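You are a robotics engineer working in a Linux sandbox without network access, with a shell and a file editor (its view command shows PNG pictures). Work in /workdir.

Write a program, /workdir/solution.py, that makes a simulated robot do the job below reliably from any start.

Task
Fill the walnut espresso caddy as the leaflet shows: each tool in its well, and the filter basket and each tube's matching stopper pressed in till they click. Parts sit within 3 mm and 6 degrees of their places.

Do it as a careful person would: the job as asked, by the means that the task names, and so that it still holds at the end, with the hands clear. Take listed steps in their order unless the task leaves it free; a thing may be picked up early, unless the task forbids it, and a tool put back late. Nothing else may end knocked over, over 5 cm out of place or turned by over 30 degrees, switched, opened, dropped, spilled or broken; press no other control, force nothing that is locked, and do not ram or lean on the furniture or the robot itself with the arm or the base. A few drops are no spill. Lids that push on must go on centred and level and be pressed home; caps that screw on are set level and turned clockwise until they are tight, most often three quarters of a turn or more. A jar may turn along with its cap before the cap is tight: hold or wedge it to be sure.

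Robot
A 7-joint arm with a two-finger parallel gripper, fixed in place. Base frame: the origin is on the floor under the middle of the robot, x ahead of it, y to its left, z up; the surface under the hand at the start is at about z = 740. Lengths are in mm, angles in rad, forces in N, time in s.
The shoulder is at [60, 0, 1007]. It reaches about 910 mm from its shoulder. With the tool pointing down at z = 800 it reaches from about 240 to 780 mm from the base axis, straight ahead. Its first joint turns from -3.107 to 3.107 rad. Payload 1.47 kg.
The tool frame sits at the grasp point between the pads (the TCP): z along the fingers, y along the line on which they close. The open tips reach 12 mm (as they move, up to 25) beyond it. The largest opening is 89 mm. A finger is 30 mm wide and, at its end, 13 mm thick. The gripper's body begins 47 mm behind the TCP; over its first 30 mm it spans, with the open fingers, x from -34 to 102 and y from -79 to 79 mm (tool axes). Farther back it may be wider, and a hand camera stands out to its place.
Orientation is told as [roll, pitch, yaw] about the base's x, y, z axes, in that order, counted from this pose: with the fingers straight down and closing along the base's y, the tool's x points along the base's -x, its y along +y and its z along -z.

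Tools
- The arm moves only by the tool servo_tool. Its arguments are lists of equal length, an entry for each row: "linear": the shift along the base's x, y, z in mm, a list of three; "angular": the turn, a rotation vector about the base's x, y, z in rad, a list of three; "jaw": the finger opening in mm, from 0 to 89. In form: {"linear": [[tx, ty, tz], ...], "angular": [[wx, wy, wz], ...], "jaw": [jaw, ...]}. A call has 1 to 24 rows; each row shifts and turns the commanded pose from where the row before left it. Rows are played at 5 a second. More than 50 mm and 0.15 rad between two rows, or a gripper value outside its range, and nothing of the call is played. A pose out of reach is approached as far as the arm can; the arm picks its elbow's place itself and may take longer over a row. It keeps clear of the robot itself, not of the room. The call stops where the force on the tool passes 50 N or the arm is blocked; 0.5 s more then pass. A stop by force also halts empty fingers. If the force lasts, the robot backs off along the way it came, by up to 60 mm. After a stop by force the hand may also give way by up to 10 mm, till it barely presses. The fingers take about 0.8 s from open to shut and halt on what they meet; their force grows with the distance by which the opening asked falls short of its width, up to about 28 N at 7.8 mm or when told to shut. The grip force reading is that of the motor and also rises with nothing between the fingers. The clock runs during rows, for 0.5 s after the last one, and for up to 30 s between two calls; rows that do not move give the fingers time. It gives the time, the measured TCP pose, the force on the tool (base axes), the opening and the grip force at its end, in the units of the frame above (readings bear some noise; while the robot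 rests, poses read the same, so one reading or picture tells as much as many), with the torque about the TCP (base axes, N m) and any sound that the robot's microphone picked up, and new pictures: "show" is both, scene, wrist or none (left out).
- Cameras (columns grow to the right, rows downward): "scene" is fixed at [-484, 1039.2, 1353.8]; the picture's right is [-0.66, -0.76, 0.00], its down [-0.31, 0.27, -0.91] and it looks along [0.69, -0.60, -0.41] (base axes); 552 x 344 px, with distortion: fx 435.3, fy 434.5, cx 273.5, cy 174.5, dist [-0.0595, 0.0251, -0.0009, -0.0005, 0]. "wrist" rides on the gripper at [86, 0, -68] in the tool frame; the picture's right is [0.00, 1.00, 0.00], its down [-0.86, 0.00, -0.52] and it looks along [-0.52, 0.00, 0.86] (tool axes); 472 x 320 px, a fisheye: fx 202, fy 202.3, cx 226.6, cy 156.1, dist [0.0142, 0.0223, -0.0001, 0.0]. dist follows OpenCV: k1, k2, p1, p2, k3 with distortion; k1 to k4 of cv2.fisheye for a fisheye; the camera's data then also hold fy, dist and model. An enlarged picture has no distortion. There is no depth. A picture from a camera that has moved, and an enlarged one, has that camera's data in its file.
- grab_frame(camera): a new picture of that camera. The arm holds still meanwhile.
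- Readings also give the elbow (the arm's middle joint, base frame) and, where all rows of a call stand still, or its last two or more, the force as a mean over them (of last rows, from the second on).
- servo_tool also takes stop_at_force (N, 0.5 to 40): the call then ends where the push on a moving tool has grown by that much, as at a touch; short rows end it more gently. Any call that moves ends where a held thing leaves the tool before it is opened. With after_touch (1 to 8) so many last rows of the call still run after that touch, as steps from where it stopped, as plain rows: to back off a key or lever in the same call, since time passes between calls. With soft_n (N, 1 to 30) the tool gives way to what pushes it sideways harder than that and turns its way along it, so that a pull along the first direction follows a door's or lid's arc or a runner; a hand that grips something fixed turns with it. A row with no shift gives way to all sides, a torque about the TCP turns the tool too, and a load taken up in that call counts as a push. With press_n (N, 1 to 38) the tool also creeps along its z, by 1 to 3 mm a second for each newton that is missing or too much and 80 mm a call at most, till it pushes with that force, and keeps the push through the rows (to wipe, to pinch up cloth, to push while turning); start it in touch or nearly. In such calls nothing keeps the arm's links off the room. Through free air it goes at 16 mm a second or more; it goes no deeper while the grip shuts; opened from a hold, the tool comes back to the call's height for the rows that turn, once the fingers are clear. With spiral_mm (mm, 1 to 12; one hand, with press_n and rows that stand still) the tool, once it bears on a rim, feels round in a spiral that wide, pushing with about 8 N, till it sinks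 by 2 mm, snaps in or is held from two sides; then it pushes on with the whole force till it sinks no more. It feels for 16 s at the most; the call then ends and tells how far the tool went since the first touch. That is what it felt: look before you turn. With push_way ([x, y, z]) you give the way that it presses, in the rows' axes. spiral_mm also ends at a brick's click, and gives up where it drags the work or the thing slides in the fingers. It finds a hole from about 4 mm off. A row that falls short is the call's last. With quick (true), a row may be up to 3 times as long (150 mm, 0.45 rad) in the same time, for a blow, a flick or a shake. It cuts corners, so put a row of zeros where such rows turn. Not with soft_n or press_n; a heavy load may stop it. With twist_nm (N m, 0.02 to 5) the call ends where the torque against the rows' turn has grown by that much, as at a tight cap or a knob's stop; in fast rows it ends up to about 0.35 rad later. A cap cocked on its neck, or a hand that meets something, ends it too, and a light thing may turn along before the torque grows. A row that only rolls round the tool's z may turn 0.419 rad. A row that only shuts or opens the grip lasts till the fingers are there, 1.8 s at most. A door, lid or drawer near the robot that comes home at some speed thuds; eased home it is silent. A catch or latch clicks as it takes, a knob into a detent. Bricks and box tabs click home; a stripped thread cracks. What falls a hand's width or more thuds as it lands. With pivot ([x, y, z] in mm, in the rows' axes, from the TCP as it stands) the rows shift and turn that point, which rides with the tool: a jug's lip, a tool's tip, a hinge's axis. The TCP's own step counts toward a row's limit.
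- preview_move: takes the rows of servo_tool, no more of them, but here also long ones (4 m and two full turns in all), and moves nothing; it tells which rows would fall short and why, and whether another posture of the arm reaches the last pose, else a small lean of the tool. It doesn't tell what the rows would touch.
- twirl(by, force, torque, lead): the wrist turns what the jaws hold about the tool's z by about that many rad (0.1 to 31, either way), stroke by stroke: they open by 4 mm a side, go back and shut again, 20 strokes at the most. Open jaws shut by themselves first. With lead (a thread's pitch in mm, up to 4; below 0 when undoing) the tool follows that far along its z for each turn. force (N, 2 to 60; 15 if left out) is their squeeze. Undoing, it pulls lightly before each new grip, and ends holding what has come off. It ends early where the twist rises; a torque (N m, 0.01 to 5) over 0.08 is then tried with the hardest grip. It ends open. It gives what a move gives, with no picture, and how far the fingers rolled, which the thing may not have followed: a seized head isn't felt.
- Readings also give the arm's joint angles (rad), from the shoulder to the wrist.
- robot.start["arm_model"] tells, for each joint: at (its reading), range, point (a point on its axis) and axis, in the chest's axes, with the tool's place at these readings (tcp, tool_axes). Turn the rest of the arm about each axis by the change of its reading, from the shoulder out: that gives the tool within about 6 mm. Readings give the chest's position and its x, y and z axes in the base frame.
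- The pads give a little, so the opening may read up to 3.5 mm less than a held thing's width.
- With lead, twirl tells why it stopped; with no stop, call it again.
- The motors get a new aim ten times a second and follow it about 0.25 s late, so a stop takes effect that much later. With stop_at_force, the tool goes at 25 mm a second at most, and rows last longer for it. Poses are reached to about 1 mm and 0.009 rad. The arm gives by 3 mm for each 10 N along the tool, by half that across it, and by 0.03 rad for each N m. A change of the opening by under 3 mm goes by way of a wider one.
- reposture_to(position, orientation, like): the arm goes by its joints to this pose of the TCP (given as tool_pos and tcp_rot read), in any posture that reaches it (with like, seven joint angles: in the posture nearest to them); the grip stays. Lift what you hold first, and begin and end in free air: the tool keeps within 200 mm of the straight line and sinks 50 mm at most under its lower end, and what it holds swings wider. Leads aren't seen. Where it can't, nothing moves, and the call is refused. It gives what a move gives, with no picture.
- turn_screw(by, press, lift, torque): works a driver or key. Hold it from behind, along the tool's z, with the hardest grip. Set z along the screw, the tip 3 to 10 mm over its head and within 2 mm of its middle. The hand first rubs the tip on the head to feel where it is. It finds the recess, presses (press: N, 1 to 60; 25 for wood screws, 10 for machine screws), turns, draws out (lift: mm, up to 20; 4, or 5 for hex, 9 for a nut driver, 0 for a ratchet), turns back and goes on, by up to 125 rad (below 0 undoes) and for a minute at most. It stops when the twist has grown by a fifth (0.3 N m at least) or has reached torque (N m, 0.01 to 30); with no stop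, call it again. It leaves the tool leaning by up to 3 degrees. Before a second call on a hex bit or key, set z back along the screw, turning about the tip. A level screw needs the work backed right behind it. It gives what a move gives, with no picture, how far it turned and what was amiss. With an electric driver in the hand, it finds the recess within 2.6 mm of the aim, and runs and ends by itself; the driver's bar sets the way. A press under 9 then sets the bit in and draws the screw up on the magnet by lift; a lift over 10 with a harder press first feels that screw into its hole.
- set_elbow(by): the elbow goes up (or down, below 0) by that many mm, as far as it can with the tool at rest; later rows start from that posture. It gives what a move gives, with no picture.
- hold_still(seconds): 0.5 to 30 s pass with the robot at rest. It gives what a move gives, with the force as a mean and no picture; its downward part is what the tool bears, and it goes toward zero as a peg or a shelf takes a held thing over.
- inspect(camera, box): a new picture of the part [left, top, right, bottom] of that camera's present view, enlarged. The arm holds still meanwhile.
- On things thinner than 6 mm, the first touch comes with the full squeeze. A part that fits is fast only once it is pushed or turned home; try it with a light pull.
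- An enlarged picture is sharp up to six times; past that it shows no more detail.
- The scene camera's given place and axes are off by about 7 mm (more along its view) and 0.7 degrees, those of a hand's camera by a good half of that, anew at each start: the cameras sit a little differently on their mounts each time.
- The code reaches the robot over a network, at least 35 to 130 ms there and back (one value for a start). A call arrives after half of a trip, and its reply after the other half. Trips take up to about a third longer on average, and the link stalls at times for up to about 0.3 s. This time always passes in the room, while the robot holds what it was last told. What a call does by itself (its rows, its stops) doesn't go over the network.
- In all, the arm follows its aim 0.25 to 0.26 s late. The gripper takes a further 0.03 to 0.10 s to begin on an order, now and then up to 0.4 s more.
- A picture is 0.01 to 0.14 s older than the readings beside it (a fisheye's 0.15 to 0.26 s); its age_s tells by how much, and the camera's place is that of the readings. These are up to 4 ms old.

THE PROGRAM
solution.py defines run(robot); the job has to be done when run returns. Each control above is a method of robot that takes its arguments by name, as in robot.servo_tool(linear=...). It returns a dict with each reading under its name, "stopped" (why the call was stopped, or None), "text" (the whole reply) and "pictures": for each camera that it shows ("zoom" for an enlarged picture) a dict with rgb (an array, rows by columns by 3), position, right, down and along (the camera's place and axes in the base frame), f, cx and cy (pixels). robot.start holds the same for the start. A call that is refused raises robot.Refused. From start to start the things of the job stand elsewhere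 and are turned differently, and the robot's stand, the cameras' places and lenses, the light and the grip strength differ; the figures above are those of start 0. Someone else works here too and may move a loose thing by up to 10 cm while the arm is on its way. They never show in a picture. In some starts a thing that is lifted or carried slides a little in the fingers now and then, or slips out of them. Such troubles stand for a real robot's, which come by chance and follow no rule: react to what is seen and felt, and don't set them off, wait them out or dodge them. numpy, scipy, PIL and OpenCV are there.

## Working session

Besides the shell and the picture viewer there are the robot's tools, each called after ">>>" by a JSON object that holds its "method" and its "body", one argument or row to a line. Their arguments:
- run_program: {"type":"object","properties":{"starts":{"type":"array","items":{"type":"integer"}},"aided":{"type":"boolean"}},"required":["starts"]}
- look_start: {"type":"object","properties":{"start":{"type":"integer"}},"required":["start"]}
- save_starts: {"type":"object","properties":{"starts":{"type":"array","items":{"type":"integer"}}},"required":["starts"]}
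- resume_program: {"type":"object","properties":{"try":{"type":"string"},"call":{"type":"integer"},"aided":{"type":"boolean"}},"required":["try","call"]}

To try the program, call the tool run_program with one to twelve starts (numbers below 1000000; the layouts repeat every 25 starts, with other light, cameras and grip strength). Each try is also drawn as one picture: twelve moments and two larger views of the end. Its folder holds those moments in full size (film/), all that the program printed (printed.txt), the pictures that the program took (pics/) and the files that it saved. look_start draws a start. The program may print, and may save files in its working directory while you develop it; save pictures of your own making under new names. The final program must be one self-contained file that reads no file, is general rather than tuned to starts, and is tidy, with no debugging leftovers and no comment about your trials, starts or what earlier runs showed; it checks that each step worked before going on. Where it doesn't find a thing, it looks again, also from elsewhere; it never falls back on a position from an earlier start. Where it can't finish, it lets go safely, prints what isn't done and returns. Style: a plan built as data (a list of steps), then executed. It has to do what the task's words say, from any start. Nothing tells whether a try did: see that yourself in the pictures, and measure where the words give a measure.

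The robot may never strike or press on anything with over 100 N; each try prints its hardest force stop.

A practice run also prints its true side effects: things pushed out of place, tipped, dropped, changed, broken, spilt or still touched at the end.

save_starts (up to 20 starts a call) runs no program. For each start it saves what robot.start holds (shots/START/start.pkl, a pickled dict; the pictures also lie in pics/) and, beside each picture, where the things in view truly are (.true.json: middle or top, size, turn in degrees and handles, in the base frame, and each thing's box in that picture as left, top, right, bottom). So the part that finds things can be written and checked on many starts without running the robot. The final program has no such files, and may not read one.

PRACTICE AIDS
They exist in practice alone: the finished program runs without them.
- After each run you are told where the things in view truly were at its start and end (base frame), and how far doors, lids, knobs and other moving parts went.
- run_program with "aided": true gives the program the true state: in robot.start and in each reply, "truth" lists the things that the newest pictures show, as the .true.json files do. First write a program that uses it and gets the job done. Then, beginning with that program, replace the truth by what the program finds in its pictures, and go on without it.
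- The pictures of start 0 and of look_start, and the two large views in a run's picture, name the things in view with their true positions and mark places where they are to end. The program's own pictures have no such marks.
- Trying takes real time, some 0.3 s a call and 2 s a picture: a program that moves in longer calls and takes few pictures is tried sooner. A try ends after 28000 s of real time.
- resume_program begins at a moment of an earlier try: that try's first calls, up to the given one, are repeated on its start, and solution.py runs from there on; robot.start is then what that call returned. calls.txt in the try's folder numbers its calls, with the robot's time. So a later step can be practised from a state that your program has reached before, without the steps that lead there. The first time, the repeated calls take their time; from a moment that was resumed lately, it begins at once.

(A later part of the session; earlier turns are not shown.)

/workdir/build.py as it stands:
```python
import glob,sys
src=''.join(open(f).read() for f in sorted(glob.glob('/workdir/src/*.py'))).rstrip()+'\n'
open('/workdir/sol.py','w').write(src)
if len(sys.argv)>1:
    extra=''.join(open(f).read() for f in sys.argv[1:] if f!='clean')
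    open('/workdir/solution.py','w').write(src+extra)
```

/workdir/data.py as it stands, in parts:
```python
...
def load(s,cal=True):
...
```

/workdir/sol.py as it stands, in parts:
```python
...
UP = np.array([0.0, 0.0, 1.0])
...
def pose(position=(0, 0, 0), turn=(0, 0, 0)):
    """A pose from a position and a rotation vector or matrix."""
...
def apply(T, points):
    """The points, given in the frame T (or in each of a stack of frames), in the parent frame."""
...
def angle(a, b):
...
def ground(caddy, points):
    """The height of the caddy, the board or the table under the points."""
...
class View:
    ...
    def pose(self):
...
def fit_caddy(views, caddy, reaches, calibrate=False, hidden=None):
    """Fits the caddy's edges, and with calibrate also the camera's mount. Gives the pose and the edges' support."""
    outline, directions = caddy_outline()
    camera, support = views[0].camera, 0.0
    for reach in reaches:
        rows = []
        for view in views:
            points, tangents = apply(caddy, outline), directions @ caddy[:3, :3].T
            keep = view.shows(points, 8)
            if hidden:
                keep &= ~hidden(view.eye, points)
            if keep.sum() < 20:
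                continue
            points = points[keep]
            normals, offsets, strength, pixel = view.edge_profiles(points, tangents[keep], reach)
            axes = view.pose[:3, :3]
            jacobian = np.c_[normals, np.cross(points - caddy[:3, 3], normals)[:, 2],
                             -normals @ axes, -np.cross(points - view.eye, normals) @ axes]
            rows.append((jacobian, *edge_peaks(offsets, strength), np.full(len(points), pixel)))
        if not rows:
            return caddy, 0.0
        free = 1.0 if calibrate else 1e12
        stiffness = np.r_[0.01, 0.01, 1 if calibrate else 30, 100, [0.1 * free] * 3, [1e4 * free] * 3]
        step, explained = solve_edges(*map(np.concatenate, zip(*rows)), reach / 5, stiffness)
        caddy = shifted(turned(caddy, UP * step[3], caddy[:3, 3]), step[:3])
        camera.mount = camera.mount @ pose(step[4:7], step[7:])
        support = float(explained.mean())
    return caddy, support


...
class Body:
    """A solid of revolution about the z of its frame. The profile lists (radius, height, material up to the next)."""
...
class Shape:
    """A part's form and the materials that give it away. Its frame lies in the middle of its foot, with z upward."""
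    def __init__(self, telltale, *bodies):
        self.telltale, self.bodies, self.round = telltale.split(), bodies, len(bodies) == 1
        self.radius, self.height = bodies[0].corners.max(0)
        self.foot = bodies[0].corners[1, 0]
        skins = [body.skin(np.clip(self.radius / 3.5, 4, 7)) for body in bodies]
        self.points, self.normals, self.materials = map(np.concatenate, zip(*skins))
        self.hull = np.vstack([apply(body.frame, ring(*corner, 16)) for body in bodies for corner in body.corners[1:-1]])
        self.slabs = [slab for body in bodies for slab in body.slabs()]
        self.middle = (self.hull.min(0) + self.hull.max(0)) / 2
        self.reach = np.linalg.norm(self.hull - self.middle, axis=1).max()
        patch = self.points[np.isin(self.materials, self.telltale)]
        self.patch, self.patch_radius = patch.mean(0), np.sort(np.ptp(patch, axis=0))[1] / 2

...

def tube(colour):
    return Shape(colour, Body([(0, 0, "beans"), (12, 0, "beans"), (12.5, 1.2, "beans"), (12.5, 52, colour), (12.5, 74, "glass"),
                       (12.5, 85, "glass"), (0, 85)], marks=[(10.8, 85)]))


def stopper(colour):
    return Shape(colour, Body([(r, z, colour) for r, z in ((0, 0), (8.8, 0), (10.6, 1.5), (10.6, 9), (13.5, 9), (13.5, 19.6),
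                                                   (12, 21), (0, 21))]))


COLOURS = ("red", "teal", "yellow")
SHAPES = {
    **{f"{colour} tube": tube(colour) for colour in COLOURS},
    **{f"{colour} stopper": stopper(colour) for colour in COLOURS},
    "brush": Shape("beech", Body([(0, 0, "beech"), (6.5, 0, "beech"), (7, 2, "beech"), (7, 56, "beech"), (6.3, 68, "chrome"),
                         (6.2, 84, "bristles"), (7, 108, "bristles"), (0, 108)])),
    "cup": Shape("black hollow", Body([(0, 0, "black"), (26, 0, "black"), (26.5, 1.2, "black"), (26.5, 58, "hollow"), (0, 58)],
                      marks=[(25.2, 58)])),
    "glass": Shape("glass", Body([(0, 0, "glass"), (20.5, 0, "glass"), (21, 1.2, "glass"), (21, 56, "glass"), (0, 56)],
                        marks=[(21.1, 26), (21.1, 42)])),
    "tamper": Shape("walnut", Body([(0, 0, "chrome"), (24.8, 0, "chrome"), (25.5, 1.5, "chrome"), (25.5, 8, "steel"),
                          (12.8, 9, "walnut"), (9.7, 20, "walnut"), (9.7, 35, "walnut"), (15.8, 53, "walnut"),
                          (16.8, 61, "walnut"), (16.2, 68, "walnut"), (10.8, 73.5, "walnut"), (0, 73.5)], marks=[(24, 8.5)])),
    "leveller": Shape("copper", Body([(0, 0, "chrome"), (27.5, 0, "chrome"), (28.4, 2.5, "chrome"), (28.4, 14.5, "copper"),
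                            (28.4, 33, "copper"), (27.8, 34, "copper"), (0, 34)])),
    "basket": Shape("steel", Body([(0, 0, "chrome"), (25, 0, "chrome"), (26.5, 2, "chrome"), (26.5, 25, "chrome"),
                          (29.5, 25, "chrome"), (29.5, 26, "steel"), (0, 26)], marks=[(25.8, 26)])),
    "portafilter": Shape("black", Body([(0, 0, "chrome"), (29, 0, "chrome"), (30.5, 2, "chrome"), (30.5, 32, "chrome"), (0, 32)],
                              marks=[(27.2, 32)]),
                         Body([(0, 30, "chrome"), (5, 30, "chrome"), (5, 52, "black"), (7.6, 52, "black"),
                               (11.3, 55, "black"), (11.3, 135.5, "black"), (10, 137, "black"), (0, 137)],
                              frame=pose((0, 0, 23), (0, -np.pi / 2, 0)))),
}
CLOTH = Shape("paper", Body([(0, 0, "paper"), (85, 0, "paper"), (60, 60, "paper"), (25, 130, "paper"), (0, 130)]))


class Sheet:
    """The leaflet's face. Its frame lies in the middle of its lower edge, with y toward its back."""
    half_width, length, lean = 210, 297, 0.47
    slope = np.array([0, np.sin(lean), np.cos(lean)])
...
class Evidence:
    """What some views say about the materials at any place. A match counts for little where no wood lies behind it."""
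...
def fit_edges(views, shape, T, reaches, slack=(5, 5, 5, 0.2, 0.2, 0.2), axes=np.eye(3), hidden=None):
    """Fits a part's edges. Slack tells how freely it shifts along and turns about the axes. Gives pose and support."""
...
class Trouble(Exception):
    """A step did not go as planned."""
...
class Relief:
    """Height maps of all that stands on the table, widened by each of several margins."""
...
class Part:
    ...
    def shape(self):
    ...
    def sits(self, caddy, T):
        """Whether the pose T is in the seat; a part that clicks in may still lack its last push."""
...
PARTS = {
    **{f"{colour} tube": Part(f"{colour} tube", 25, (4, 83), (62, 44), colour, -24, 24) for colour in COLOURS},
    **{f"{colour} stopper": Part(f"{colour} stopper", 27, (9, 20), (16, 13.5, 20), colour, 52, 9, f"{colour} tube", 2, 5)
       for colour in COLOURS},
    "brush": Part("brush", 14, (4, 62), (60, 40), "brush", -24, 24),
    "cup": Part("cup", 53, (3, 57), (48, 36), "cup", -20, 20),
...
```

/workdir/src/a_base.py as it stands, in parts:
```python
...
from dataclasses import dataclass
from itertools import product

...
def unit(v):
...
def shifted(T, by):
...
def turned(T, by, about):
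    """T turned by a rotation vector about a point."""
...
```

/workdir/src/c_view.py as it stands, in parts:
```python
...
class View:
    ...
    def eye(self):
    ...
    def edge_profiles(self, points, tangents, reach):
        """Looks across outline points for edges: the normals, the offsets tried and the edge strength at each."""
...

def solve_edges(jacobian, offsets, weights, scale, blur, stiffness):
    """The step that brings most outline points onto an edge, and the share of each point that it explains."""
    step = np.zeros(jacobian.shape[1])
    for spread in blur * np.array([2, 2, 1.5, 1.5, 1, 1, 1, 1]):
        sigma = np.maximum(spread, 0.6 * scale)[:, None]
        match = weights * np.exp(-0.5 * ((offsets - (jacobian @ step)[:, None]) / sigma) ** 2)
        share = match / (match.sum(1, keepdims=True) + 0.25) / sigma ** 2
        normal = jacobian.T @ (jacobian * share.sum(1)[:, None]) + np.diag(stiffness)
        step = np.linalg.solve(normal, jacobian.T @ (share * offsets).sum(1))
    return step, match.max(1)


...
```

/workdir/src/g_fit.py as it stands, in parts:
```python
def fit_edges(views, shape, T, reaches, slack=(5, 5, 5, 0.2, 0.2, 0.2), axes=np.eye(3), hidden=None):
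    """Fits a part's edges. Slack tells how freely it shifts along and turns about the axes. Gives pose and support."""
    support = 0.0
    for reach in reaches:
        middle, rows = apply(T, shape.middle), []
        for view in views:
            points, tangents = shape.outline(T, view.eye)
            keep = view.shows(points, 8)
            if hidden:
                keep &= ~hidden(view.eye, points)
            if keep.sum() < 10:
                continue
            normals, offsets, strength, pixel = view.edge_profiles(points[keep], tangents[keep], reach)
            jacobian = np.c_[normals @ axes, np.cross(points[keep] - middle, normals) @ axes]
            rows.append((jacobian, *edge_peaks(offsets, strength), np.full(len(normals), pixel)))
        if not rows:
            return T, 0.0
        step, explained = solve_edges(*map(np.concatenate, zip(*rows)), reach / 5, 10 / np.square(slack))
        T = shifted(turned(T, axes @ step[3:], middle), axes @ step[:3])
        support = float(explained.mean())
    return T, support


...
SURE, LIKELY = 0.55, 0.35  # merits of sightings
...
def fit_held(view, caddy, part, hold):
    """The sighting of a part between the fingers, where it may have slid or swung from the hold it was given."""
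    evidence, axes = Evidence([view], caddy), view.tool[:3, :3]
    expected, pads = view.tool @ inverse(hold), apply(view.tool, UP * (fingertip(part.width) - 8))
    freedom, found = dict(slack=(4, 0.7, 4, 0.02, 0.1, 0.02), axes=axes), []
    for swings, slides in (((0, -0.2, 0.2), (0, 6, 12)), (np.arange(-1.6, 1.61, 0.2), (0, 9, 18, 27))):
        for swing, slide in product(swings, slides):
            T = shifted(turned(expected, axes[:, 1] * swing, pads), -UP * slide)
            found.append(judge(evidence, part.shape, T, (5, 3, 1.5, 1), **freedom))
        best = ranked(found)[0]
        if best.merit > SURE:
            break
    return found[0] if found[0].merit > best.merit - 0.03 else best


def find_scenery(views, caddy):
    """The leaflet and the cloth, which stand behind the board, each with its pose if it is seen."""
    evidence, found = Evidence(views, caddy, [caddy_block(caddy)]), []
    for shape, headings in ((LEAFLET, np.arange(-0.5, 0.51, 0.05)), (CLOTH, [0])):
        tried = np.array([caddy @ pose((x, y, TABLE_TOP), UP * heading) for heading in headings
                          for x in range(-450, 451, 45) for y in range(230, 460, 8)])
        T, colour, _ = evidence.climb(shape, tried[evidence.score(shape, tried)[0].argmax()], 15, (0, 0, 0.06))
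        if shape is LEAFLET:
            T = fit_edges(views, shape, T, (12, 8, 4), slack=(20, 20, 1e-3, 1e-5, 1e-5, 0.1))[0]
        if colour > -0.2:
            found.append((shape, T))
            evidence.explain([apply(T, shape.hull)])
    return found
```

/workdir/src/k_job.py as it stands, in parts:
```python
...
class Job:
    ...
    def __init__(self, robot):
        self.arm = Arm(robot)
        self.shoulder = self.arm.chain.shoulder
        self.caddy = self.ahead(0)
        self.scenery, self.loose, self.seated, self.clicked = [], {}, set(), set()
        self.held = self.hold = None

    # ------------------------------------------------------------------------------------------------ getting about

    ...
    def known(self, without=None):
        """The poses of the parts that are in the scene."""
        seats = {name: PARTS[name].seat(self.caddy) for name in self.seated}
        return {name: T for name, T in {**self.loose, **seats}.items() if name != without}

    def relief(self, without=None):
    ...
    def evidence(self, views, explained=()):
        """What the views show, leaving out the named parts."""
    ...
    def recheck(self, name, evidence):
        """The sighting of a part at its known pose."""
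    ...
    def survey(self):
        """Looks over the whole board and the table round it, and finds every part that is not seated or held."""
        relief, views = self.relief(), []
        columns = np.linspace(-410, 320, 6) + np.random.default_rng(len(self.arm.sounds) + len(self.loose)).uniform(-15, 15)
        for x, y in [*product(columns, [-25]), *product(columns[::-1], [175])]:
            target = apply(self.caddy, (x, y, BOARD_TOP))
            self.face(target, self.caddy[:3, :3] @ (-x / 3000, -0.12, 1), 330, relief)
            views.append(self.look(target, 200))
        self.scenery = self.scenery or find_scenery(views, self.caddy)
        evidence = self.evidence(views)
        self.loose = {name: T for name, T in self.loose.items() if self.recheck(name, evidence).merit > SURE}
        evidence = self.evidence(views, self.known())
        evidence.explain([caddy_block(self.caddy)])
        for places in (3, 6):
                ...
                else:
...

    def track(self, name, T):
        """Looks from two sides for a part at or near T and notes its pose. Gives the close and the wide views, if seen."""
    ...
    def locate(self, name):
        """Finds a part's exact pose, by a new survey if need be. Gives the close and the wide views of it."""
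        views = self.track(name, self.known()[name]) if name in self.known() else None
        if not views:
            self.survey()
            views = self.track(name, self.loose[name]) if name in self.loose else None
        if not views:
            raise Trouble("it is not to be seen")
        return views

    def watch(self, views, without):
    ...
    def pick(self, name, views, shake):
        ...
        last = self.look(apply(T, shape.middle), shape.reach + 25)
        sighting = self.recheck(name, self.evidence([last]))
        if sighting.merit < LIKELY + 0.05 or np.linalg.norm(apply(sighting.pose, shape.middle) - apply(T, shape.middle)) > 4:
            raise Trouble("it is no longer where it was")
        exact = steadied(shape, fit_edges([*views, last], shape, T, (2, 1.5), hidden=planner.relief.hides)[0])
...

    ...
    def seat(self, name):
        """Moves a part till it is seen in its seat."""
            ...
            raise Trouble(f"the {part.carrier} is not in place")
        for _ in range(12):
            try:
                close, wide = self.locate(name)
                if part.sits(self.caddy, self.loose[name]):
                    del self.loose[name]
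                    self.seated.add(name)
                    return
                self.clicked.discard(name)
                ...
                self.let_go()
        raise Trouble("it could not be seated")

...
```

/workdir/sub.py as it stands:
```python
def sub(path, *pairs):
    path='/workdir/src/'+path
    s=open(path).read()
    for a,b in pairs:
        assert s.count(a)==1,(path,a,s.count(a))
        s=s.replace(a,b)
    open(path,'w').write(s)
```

View /workdir/v/a.png

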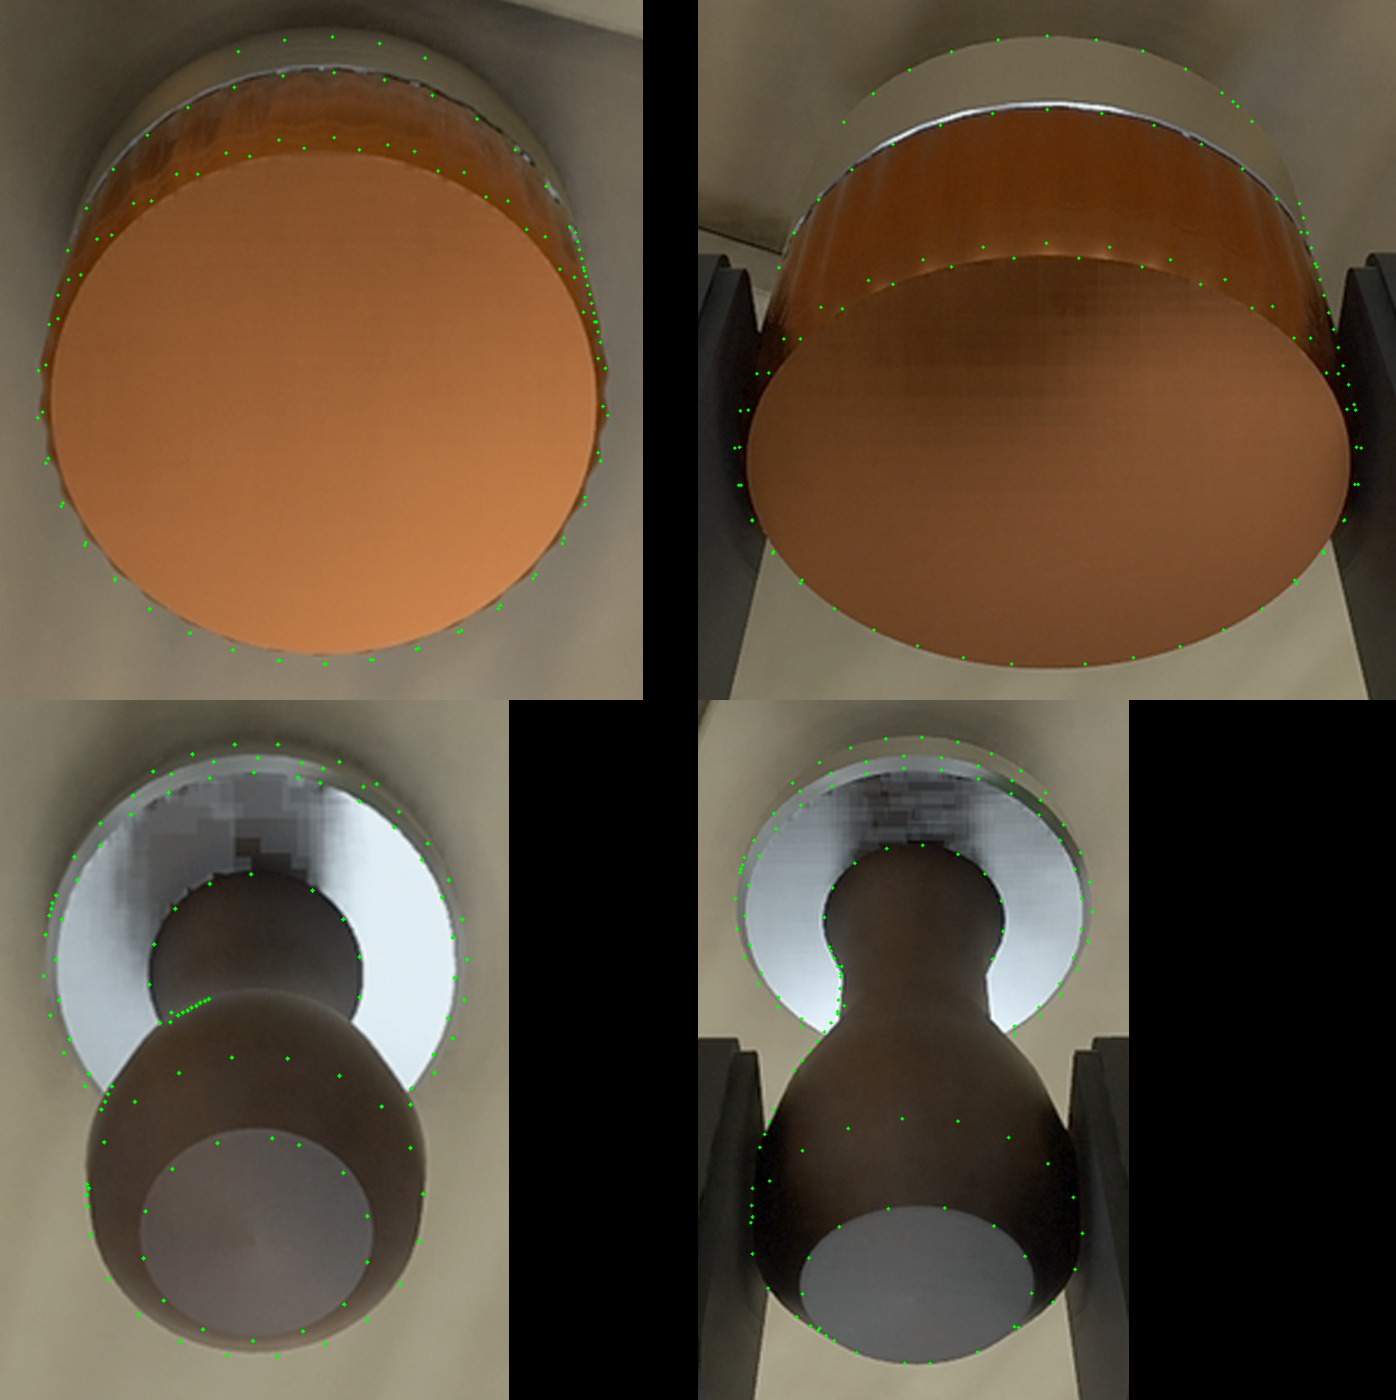

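```bash
cd /workdir; cat data.py t10.py; cat par.sh; cat k3.py | head -60
```

```text
import subprocess,sys; subprocess.run([sys.executable,'/workdir/build.py'])
import pickle,glob,time,os
from sol import *
from show import sheet
np.set_printoptions(suppress=True,linewidth=170,precision=2)
TR=pickle.load(open('/workdir/TR.pkl','rb'))
STARTS=[100,102,103,105,109,112,116,117,118,120,123,124]
def load(s,cal=True):
    L=pickle.load(open(glob.glob(f'/workdir/runs/009_start{s}/log.pkl')[0],'rb'))
    cam=Camera(L[0]); V=[]
    if cal: cam.mount,caddy=pickle.load(open(f'/workdir/v/cal{s}.pkl','rb'))
    else: caddy=None
    for p in L[2:]:
        v=View(p,pose(p['p'],p['R']),p['jaw'],cam); v.tag=p['tag']; v.X=p.get('X'); V.append(v)
    return L,cam,V,caddy
def pinhole(p,cam,tool,f=130,n=472):
    u,v=np.meshgrid(np.arange(n),np.arange(n)); x=(u-n/2+.5)/f; y=(v-n*0.5+.5)/f; r=np.hypot(x,y)+1e-9; t=np.arctan(r); k=p['dist']
    td=t*(1+k[0]*t**2+k[1]*t**4+k[2]*t**6)
    im=cv2.remap(p['rgb'],(p['cx']+p['f']*td*x/r).astype('f4'),(p['cy']+p['fy']*td*y/r).astype('f4'),cv2.INTER_LINEAR,borderMode=cv2.BORDER_REPLICATE)
    return View(dict(rgb=im,f=f,cx=n/2,cy=n/2),tool,89,cam)
from ov import *
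O=pickle.load(open('v/close.pkl','rb')); M={}
for s in eval(sys.argv[1]):
    L,cam,V,C=load(s); S=[v for v in V if v.tag in('cal','survey')]; cam.white=board_colour(S,C).astype('f4'); lf,cl=find_scenery(S,C); t=time.time(); k=0
    for (s2,i),(n,T,idx) in O.items():
        if s2!=s: continue
        sh=SHAPES[n]; E=Evidence([V[k] for k in idx],C,[caddy_block(C),apply(lf,LEAFLET.hull),apply(cl,CLOTH.hull)]); k+=1
        q=apply(inverse(C)@T,sh.patch); R=search(E,sh,C,((q[0]-40,q[0]+40),(q[1]-40,q[1]+40)),2,4)
        g=[gap(sh,r.pose,T) for r in R]; M.setdefault(n.split()[-1],[]).append((R[0].colour,R[0].edges))
        if g[0]>1.5 or any(r.merit>R[0].merit-0.05 and x>4 for r,x in zip(R,g)): print(s,i,'%-15s'%n,round(np.degrees(angle(T[:3,2],UP))),' | '.join('%5.1f c%.2f e%.2f'%(x,r.colour,r.edges) for x,r in zip(g[:4],R)))
    print(s,round((time.time()-t)/k,1))
for n,m in M.items(): print(n,np.min(m,0),np.median(m,0))
export OMP_NUM_THREADS=1 OPENBLAS_NUM_THREADS=1
python3 $1 "$2[::2]" > v/o1.txt 2>&1 & sleep 2; python3 $1 "$2[1::2]" > v/o2.txt 2>&1; wait; cat v/o1.txt v/o2.txt
from k4 import *
def ang(t): return round(np.degrees(np.arccos(np.clip(-t[2,2],-1,1))))
for s in eval(sys.argv[1]):
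    j=job(s); C=j.caddy; out=[]; t0=time.time()
    for a,n in FILLING:
        if a=='press':
            j.planner(n).thumb(PARTS[n].seat(C)); continue
        if n not in j.loose: out.append(n+' MISSING'); j.seated.add(n); continue
        txt=n.replace(' ','')[:5]+n.split()[-1][0]
        for k in range(4):
            try:
                P=j.planner(n); T=j.loose[n]; h,tool=P.pick(T,0); _,t2,fin=P.destination(h[None],np.zeros(1))
            except Trouble as e: txt+=' FAIL '+str(e); break
            tg=lambda t,o: P.relief.tightness(t[None],hand_points(*o))[0]
            a,b=tg(tool,P.part.taking),tg(t2,P.part.leaving); q=j.arm.chain.solve(np.array([tool,t2]))[0]
            if not fin or ang(t2)>3 or max(a,b)>1.2: txt+=' [t%d b%d %d(%.1f)>%d(%.1f)%s]'%(np.degrees(angle(T[:3,2],UP)),ang(h),ang(tool),a,ang(t2),b,' q6 %.2f'%q[:,5].min() if q[:,5].min()<0.25 else '')
            if fin: break
            j.loose[n]=t2@inverse(h)
        del j.loose[n]; j.seated.add(n)
        if ' ' in txt: out.append(txt)
    print(s,round(time.time()-t0),'s',' | '.join(out),flush=True)
```

```bash
cd /workdir; python3 - <<'E'
from sub import sub
s=open('src/e_shape.py').read()
a=s.index('def tube(colour):'); b=s.index('CLOTH = ')
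new='''def tube(colour):
    return Shape(colour, Body([(0, 0, "beans"), (12, 0, "beans"), (12.5, 1.2, "beans"), (12.5, 52, colour),
                               (12.5, 74, "glass"), (12.5, 85, "glass"), (0, 85)], marks=[(10.8, 85)]))


def stopper(colour):
    corners = (0, 0), (8.8, 0), (10.6, 1.5), (10.6, 9), (13.5, 9), (13.5, 19.6), (12, 21), (0, 21)
    return Shape(colour, Body([(*corner, colour) for corner in corners]))


COLOURS = ("red", "teal", "yellow")
SHAPES = {
    **{f"{colour} tube": tube(colour) for colour in COLOURS},
    **{f"{colour} stopper": stopper(colour) for colour in COLOURS},
    "brush": Shape("beech", Body([
        (0, 0, "beech"), (6.5, 0, "beech"), (7, 2, "beech"), (7, 70, "chrome"), (6.2, 72, "chrome"),
        (6.2, 85, "bristles"), (6.6, 107, "bristles"), (0, 107)])),
    "cup": Shape("black hollow", Body([
        (0, 0, "black"), (26, 0, "black"), (26.5, 1.2, "black"), (26.5, 58, "hollow"), (0, 58)], marks=[(25.2, 58)])),
    "glass": Shape("glass", Body([
        (0, 0, "glass"), (20.5, 0, "glass"), (21, 1.2, "glass"), (21, 56, "glass"), (0, 56)],
        marks=[(21.1, 26), (21.1, 42)])),
    "tamper": Shape("walnut", Body([
        (0, 0, "chrome"), (24.8, 0, "chrome"), (25.5, 1.5, "chrome"), (25.5, 7.5, "steel"), (12.8, 9, "walnut"),
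        (9.7, 20, "walnut"), (9.7, 35, "walnut"), (15.8, 53, "walnut"), (16.8, 60, "walnut"), (16.4, 64, "walnut"),
        (15.2, 67.5, "walnut"), (13.3, 70.5, "walnut"), (10.8, 73, "walnut"), (0, 73)], marks=[(24, 9)])),
    "leveller": Shape("copper", Body([
        (0, 0, "chrome"), (27.5, 0, "chrome"), (28.5, 2.5, "chrome"), (28.5, 14, "copper"), (28.2, 31, "copper"),
        (27.1, 34, "copper"), (0, 34)])),
    "basket": Shape("steel", Body([
        (0, 0, "chrome"), (25, 0, "chrome"), (26.5, 2, "chrome"), (26.5, 25, "chrome"), (29.5, 25, "chrome"),
        (29.5, 26, "steel"), (0, 26)], marks=[(25.8, 26)])),
    "portafilter": Shape(
        "black",
        Body([(0, 0, "chrome"), (29, 0, "chrome"), (30.5, 2, "chrome"), (30.5, 32, "chrome"), (0, 32)], marks=[(27.2, 32)]),
        Body([(0, 30, "chrome"), (5, 30, "chrome"), (5, 52, "black"), (7.6, 52, "black"), (11.3, 55, "black"),
              (11.3, 135.5, "black"), (10, 137, "black"), (0, 137)], frame=pose((0, 0, 23), (0, -np.pi / 2, 0)))),
}
'''
open('src/e_shape.py','w').write(s[:a]+new+s[b:])
sub('e_shape.py',('        self.foot = bodies[0].corners[1, 0]\n',''))
E
cat > m5.py <<'E'
from data import *
O=pickle.load(open('v/close.pkl','rb')); names=sys.argv[2].split(',')
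for s in eval(sys.argv[1]):
    L,cam,V,C=load(s)
    for (s2,i),(n,T,idx) in O.items():
        if s2!=s or n not in names: continue
        sh=SHAPES[n]; vs=[V[k] for k in idx]
        rel=Relief(C,[])
        T2,e=fit_edges(vs,sh,T,(3,2,1.5,1.2),hidden=rel.hides)
        low=(apply(T2,sh.hull)[:,2]-ground(C,apply(T2,sh.hull))).min()
        one=[fit_edges([v],sh,T2,(3,2,1.5),hidden=rel.hides)[0] for v in vs]
        print(s,n,'tilt %.1f low %.2f e %.2f'%(np.degrees(angle(T2[:3,2],UP)),low,e),[(np.round(apply(o,sh.middle)-apply(T2,sh.middle),1).tolist(),round(np.degrees(angle(o[:3,2],T2[:3,2])),1)) for o in one])
E
python3 -c "
import sol
" ; python3 m5.py "STARTS" brush,tamper,leveller | sort -k2,2 -s; python3 -c "
import sol
for n in ('brush','tamper','leveller'): print(sol.SHAPES[n].bodies[0].circles)"
```

```text
103 brush tilt 0.2 low 0.88 e 0.60 [([-0.1, 0.0, -3.9], np.float64(2.0)), ([-0.0, -1.1, -4.2], np.float64(2.2))]
118 brush tilt 0.3 low 0.21 e 0.61 [([-0.2, 0.1, -4.0], np.float64(1.9)), ([-0.0, -1.0, -3.7], np.float64(1.8))]
100 leveller tilt 0.4 low 0.02 e 0.64 [([-0.4, 0.2, -0.7], np.float64(0.5)), ([0.6, -0.7, -1.0], np.float64(1.5))]
105 leveller tilt 22.0 low 0.58 e 0.67 [([-0.0, -0.2, 0.3], np.float64(0.6)), ([-0.2, -0.2, -0.7], np.float64(0.2))]
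112 leveller tilt 17.2 low -0.07 e 0.62 [([0.6, 0.2, 0.9], np.float64(0.5)), ([-0.7, 0.3, 1.6], np.float64(0.5))]
120 leveller tilt 16.0 low -0.20 e 0.62 [([0.5, 0.2, 1.1], np.float64(0.1)), ([-1.7, 1.0, 3.7], np.float64(2.7))]
124 leveller tilt 14.3 low 0.17 e 0.63 [([0.5, -0.2, 1.1], np.float64(0.3)), ([-1.3, 0.6, 3.9], np.float64(4.7))]
100 tamper tilt 15.5 low 0.19 e 0.72 [([-0.2, -0.1, -0.7], np.float64(0.2)), ([0.0, -0.1, 0.0], np.float64(0.0))]
102 tamper tilt 98.5 low -0.04 e 0.53 [([-0.2, -0.0, -0.6], np.float64(0.2)), ([0.2, -0.2, -0.5], np.float64(0.3))]
116 tamper tilt 98.6 low 0.11 e 0.60 [([-0.2, -0.0, -0.4], np.float64(0.2)), ([0.1, -0.1, -0.3], np.float64(0.2))]
117 tamper tilt 98.8 low -0.53 e 0.56 [([0.0, 0.1, -0.1], np.float64(0.3)), ([-0.1, -0.0, 0.3], np.float64(0.3))]
120 tamper tilt 98.6 low -7.38 e 0.54 [([0.1, 0.2, -0.1], np.float64(0.6)), ([-0.2, 0.4, 0.8], np.float64(0.2))]
123 tamper tilt 0.2 low -0.16 e 0.51 [([0.4, 0.1, 0.5], np.float64(0.2)), ([-0.1, -0.2, 0.2], np.float64(0.0))]
[(np.float64(6.5), np.float64(0.0)), (np.float64(7.0), np.float64(70.0)), (np.float64(6.2), np.float64(85.0)), (np.float64(6.6), np.float64(107.0))]
[(24, 9), (np.float64(24.8), np.float64(0.0)), (np.float64(25.5), np.float64(7.5)), (np.float64(12.8), np.float64(9.0)), (np.float64(10.8), np.float64(73.0))]
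[(np.float64(27.5), np.float64(0.0)), (np.float64(28.5), np.float64(14.0)), (np.float64(27.1), np.float64(34.0))]
```

```bash
cd /workdir; python3 - <<'E'
from sub import sub
sub('c_view.py',
('''def solve_edges(jacobian, offsets, weights, scale, blur, stiffness):
    """The step that brings most outline points onto an edge, and the share of each point that it explains."""''',
'''def solve_edges(jacobian, offsets, weights, scale, blur, stiffness, strayed=0.0):
    """The step that brings most outline points onto an edge, and the share of each point that it explains.

    Springs of the given stiffness pull back toward the start, from which the pose has already strayed by so much.
    """'''),
('''jacobian.T @ (share * offsets).sum(1))''','''jacobian.T @ (share * offsets).sum(1) - stiffness * strayed)'''))
sub('g_fit.py',
('''def fit_edges(views, shape, T, reaches, slack=(5, 5, 5, 0.2, 0.2, 0.2), axes=np.eye(3), hidden=None):
    """Fits a part's edges. Slack tells how freely it shifts along and turns about the axes. Gives pose and support."""
    support = 0.0
''','''def fit_edges(views, shape, T, reaches, slack=(2, 2, 2, 0.08, 0.08, 0.08), axes=np.eye(3), hidden=None):
    """Fits a part's edges. Slack tells how freely it shifts along and turns about the axes. Gives pose and support.

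    The part may also look a little thicker or thinner than it is, which must not pass for a change of distance.
    """
    stiffness, strayed, support = 1 / np.square([*slack, 0.15]), np.zeros(7), 0.0
'''),
('''            normals, offsets, strength, pixel = view.edge_profiles(points[keep], tangents[keep], reach)
            jacobian = np.c_[normals @ axes, np.cross(points[keep] - middle, normals) @ axes]
''','''            points = points[keep]
            normals, offsets, strength, pixel = view.edge_profiles(points, tangents[keep], reach)
            outward = unit(np.cross(np.cross(T[:3, 2], points - T[:3, 3]), T[:3, 2]))
            jacobian = np.c_[normals @ axes, np.cross(points - middle, normals) @ axes, (normals * outward).sum(1)]
'''),
('''reach / 5, 10 / np.square(slack))
        T = shifted(turned(T, axes @ step[3:], middle), axes @ step[:3])
''','''reach / 5, stiffness, strayed)
        T = shifted(turned(T, axes @ step[3:6], middle), axes @ step[:3])
        strayed[:6] += step[:6]
'''),
('''    evidence, axes = Evidence([view], caddy), view.tool[:3, :3]
''','''    evidence, across = Evidence([view], caddy), view.tool[:3, 1]
    level = unit(np.cross(across, UP))
    axes = np.c_[level, across, np.cross(level, across)]
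'''),
('slack=(4, 0.7, 4, 0.02, 0.1, 0.02), axes=axes','slack=(0.6, 0.25, 1.5, 0.007, 0.03, 0.007), axes=axes'),
('turned(expected, axes[:, 1] * swing, pads), -UP * slide)','turned(expected, across * swing, pads), -axes[:, 2] * slide)'),
('slack=(20, 20, 1e-3, 1e-5, 1e-5, 0.1)','slack=(8, 8, 1e-3, 1e-5, 1e-5, 0.04)'))
sub('k_job.py',
('''        """The poses of the parts that are in the scene."""
        seats = {name: PARTS[name].seat(self.caddy) for name in self.seated}
        return {name: T for name, T in {**self.loose, **seats}.items() if name != without}
''','''        """The poses of the parts in the scene, leaving out the named one and what sits in it."""
        seats = {name: PARTS[name].seat(self.caddy) for name in self.seated}
        return {name: T for name, T in {**self.loose, **seats}.items()
                if name != without and not (PARTS[name].carrier == without and PARTS[name].sits(self.caddy, T))}
'''),
('''        self.held = self.hold = None
''','''        self.held = self.hold = None
        self.survey_shifts = cycle((0, 50, -50))
'''),
('''        columns = np.linspace(-410, 320, 6) + np.random.default_rng(len(self.arm.sounds) + len(self.loose)).uniform(-15, 15)
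''','''        columns = np.linspace(-410, 320, 6) + next(self.survey_shifts)
'''),
('''        """Finds a part's exact pose, by a new survey if need be. Gives the close and the wide views of it."""
        views = self.track(name, self.known()[name]) if name in self.known() else None
        if not views:
            self.survey()
            views = self.track(name, self.loose[name]) if name in self.loose else None
        if not views:
            raise Trouble("it is not to be seen")
        return views
''','''        """Finds a part's exact pose, by new surveys if need be. Gives the close and the wide views, if it is seen."""
        for anew in (False, True, True):
            if anew:
                self.survey()
            views = name in self.loose and self.track(name, self.loose[name])
            if views:
                return views
        return None
'''),
('''        sighting = self.recheck(name, self.evidence([last]))
        if sighting.merit < LIKELY + 0.05 or np.linalg.norm(apply(sighting.pose, shape.middle) - apply(T, shape.middle)) > 4:
''','''        sighting, middle = self.recheck(name, self.evidence([last])), apply(T, shape.middle)
        aside = np.cross(apply(sighting.pose, shape.middle) - middle, unit(middle - last.eye))
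        if sighting.merit < LIKELY + 0.05 or np.linalg.norm(aside) > 2.5:
'''),
('''        for _ in range(12):
            try:
                close, wide = self.locate(name)
                if part.sits''','''        for _ in range(12):
            try:
                views = self.locate(name)
                if not views or troubles > 6:
                    break
                close, wide = views
                if part.sits'''),
('''        raise Trouble("it could not be seated")''','''        raise Trouble("it could not be seated" if name in self.loose else "it is not to be seen")'''))
sub('a_base.py',('from itertools import product','from itertools import cycle, product'))
E
python3 m5.py "STARTS" brush,tamper,leveller | sort -k2,2 -s
```

```text
103 brush tilt 0.2 low 0.83 e 0.63 [([0.8, -0.6, -1.1], np.float64(1.6)), ([0.0, 0.2, -1.1], np.float64(1.8))]
118 brush tilt 0.3 low 0.26 e 0.61 [([0.7, -0.6, -1.2], np.float64(1.3)), ([-0.0, 0.0, -1.0], np.float64(1.4))]
100 leveller tilt 0.2 low 0.21 e 0.63 [([-0.5, 0.2, -0.8], np.float64(0.6)), ([0.5, -0.7, -1.2], np.float64(1.3))]
105 leveller tilt 21.9 low 0.61 e 0.66 [([-0.0, -0.2, 0.3], np.float64(0.6)), ([-0.2, -0.2, -0.7], np.float64(0.2))]
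112 leveller tilt 17.5 low -0.27 e 0.65 [([0.6, 0.2, 1.4], np.float64(0.2)), ([-0.7, 0.3, 0.9], np.float64(1.9))]
120 leveller tilt 16.0 low -0.30 e 0.65 [([0.4, 0.2, 1.1], np.float64(0.4)), ([-1.8, 0.7, 2.8], np.float64(0.7))]
124 leveller tilt 14.6 low -0.12 e 0.69 [([0.5, -0.2, 1.5], np.float64(0.3)), ([-1.3, 0.3, 3.1], np.float64(3.2))]
100 tamper tilt 15.5 low 0.18 e 0.72 [([-0.4, -0.2, -1.2], np.float64(0.3)), ([0.9, -0.6, -2.1], np.float64(0.1))]
102 tamper tilt 98.5 low 0.25 e 0.56 [([0.1, 0.1, 0.4], np.float64(0.1)), ([0.1, -0.1, -0.2], np.float64(0.2))]
116 tamper tilt 98.6 low 0.23 e 0.63 [([0.0, 0.0, 0.0], np.float64(0.1)), ([-0.0, -0.0, -0.1], np.float64(0.0))]
117 tamper tilt 98.7 low -0.37 e 0.58 [([0.4, 0.1, 0.6], np.float64(0.1)), ([-0.2, 0.4, 1.2], np.float64(0.4))]
120 tamper tilt 98.6 low -7.31 e 0.54 [([0.3, 0.1, 0.5], np.float64(0.0)), ([-0.2, 0.4, 1.0], np.float64(0.3))]
123 tamper tilt 0.2 low -0.10 e 0.52 [([-0.3, 0.3, -1.1], np.float64(0.4)), ([-0.0, -0.6, -0.8], np.float64(0.1))]
```

```bash
cd /workdir; python3 build.py dev.py; python3 -c "import solution"
```

```text
(no output)
```

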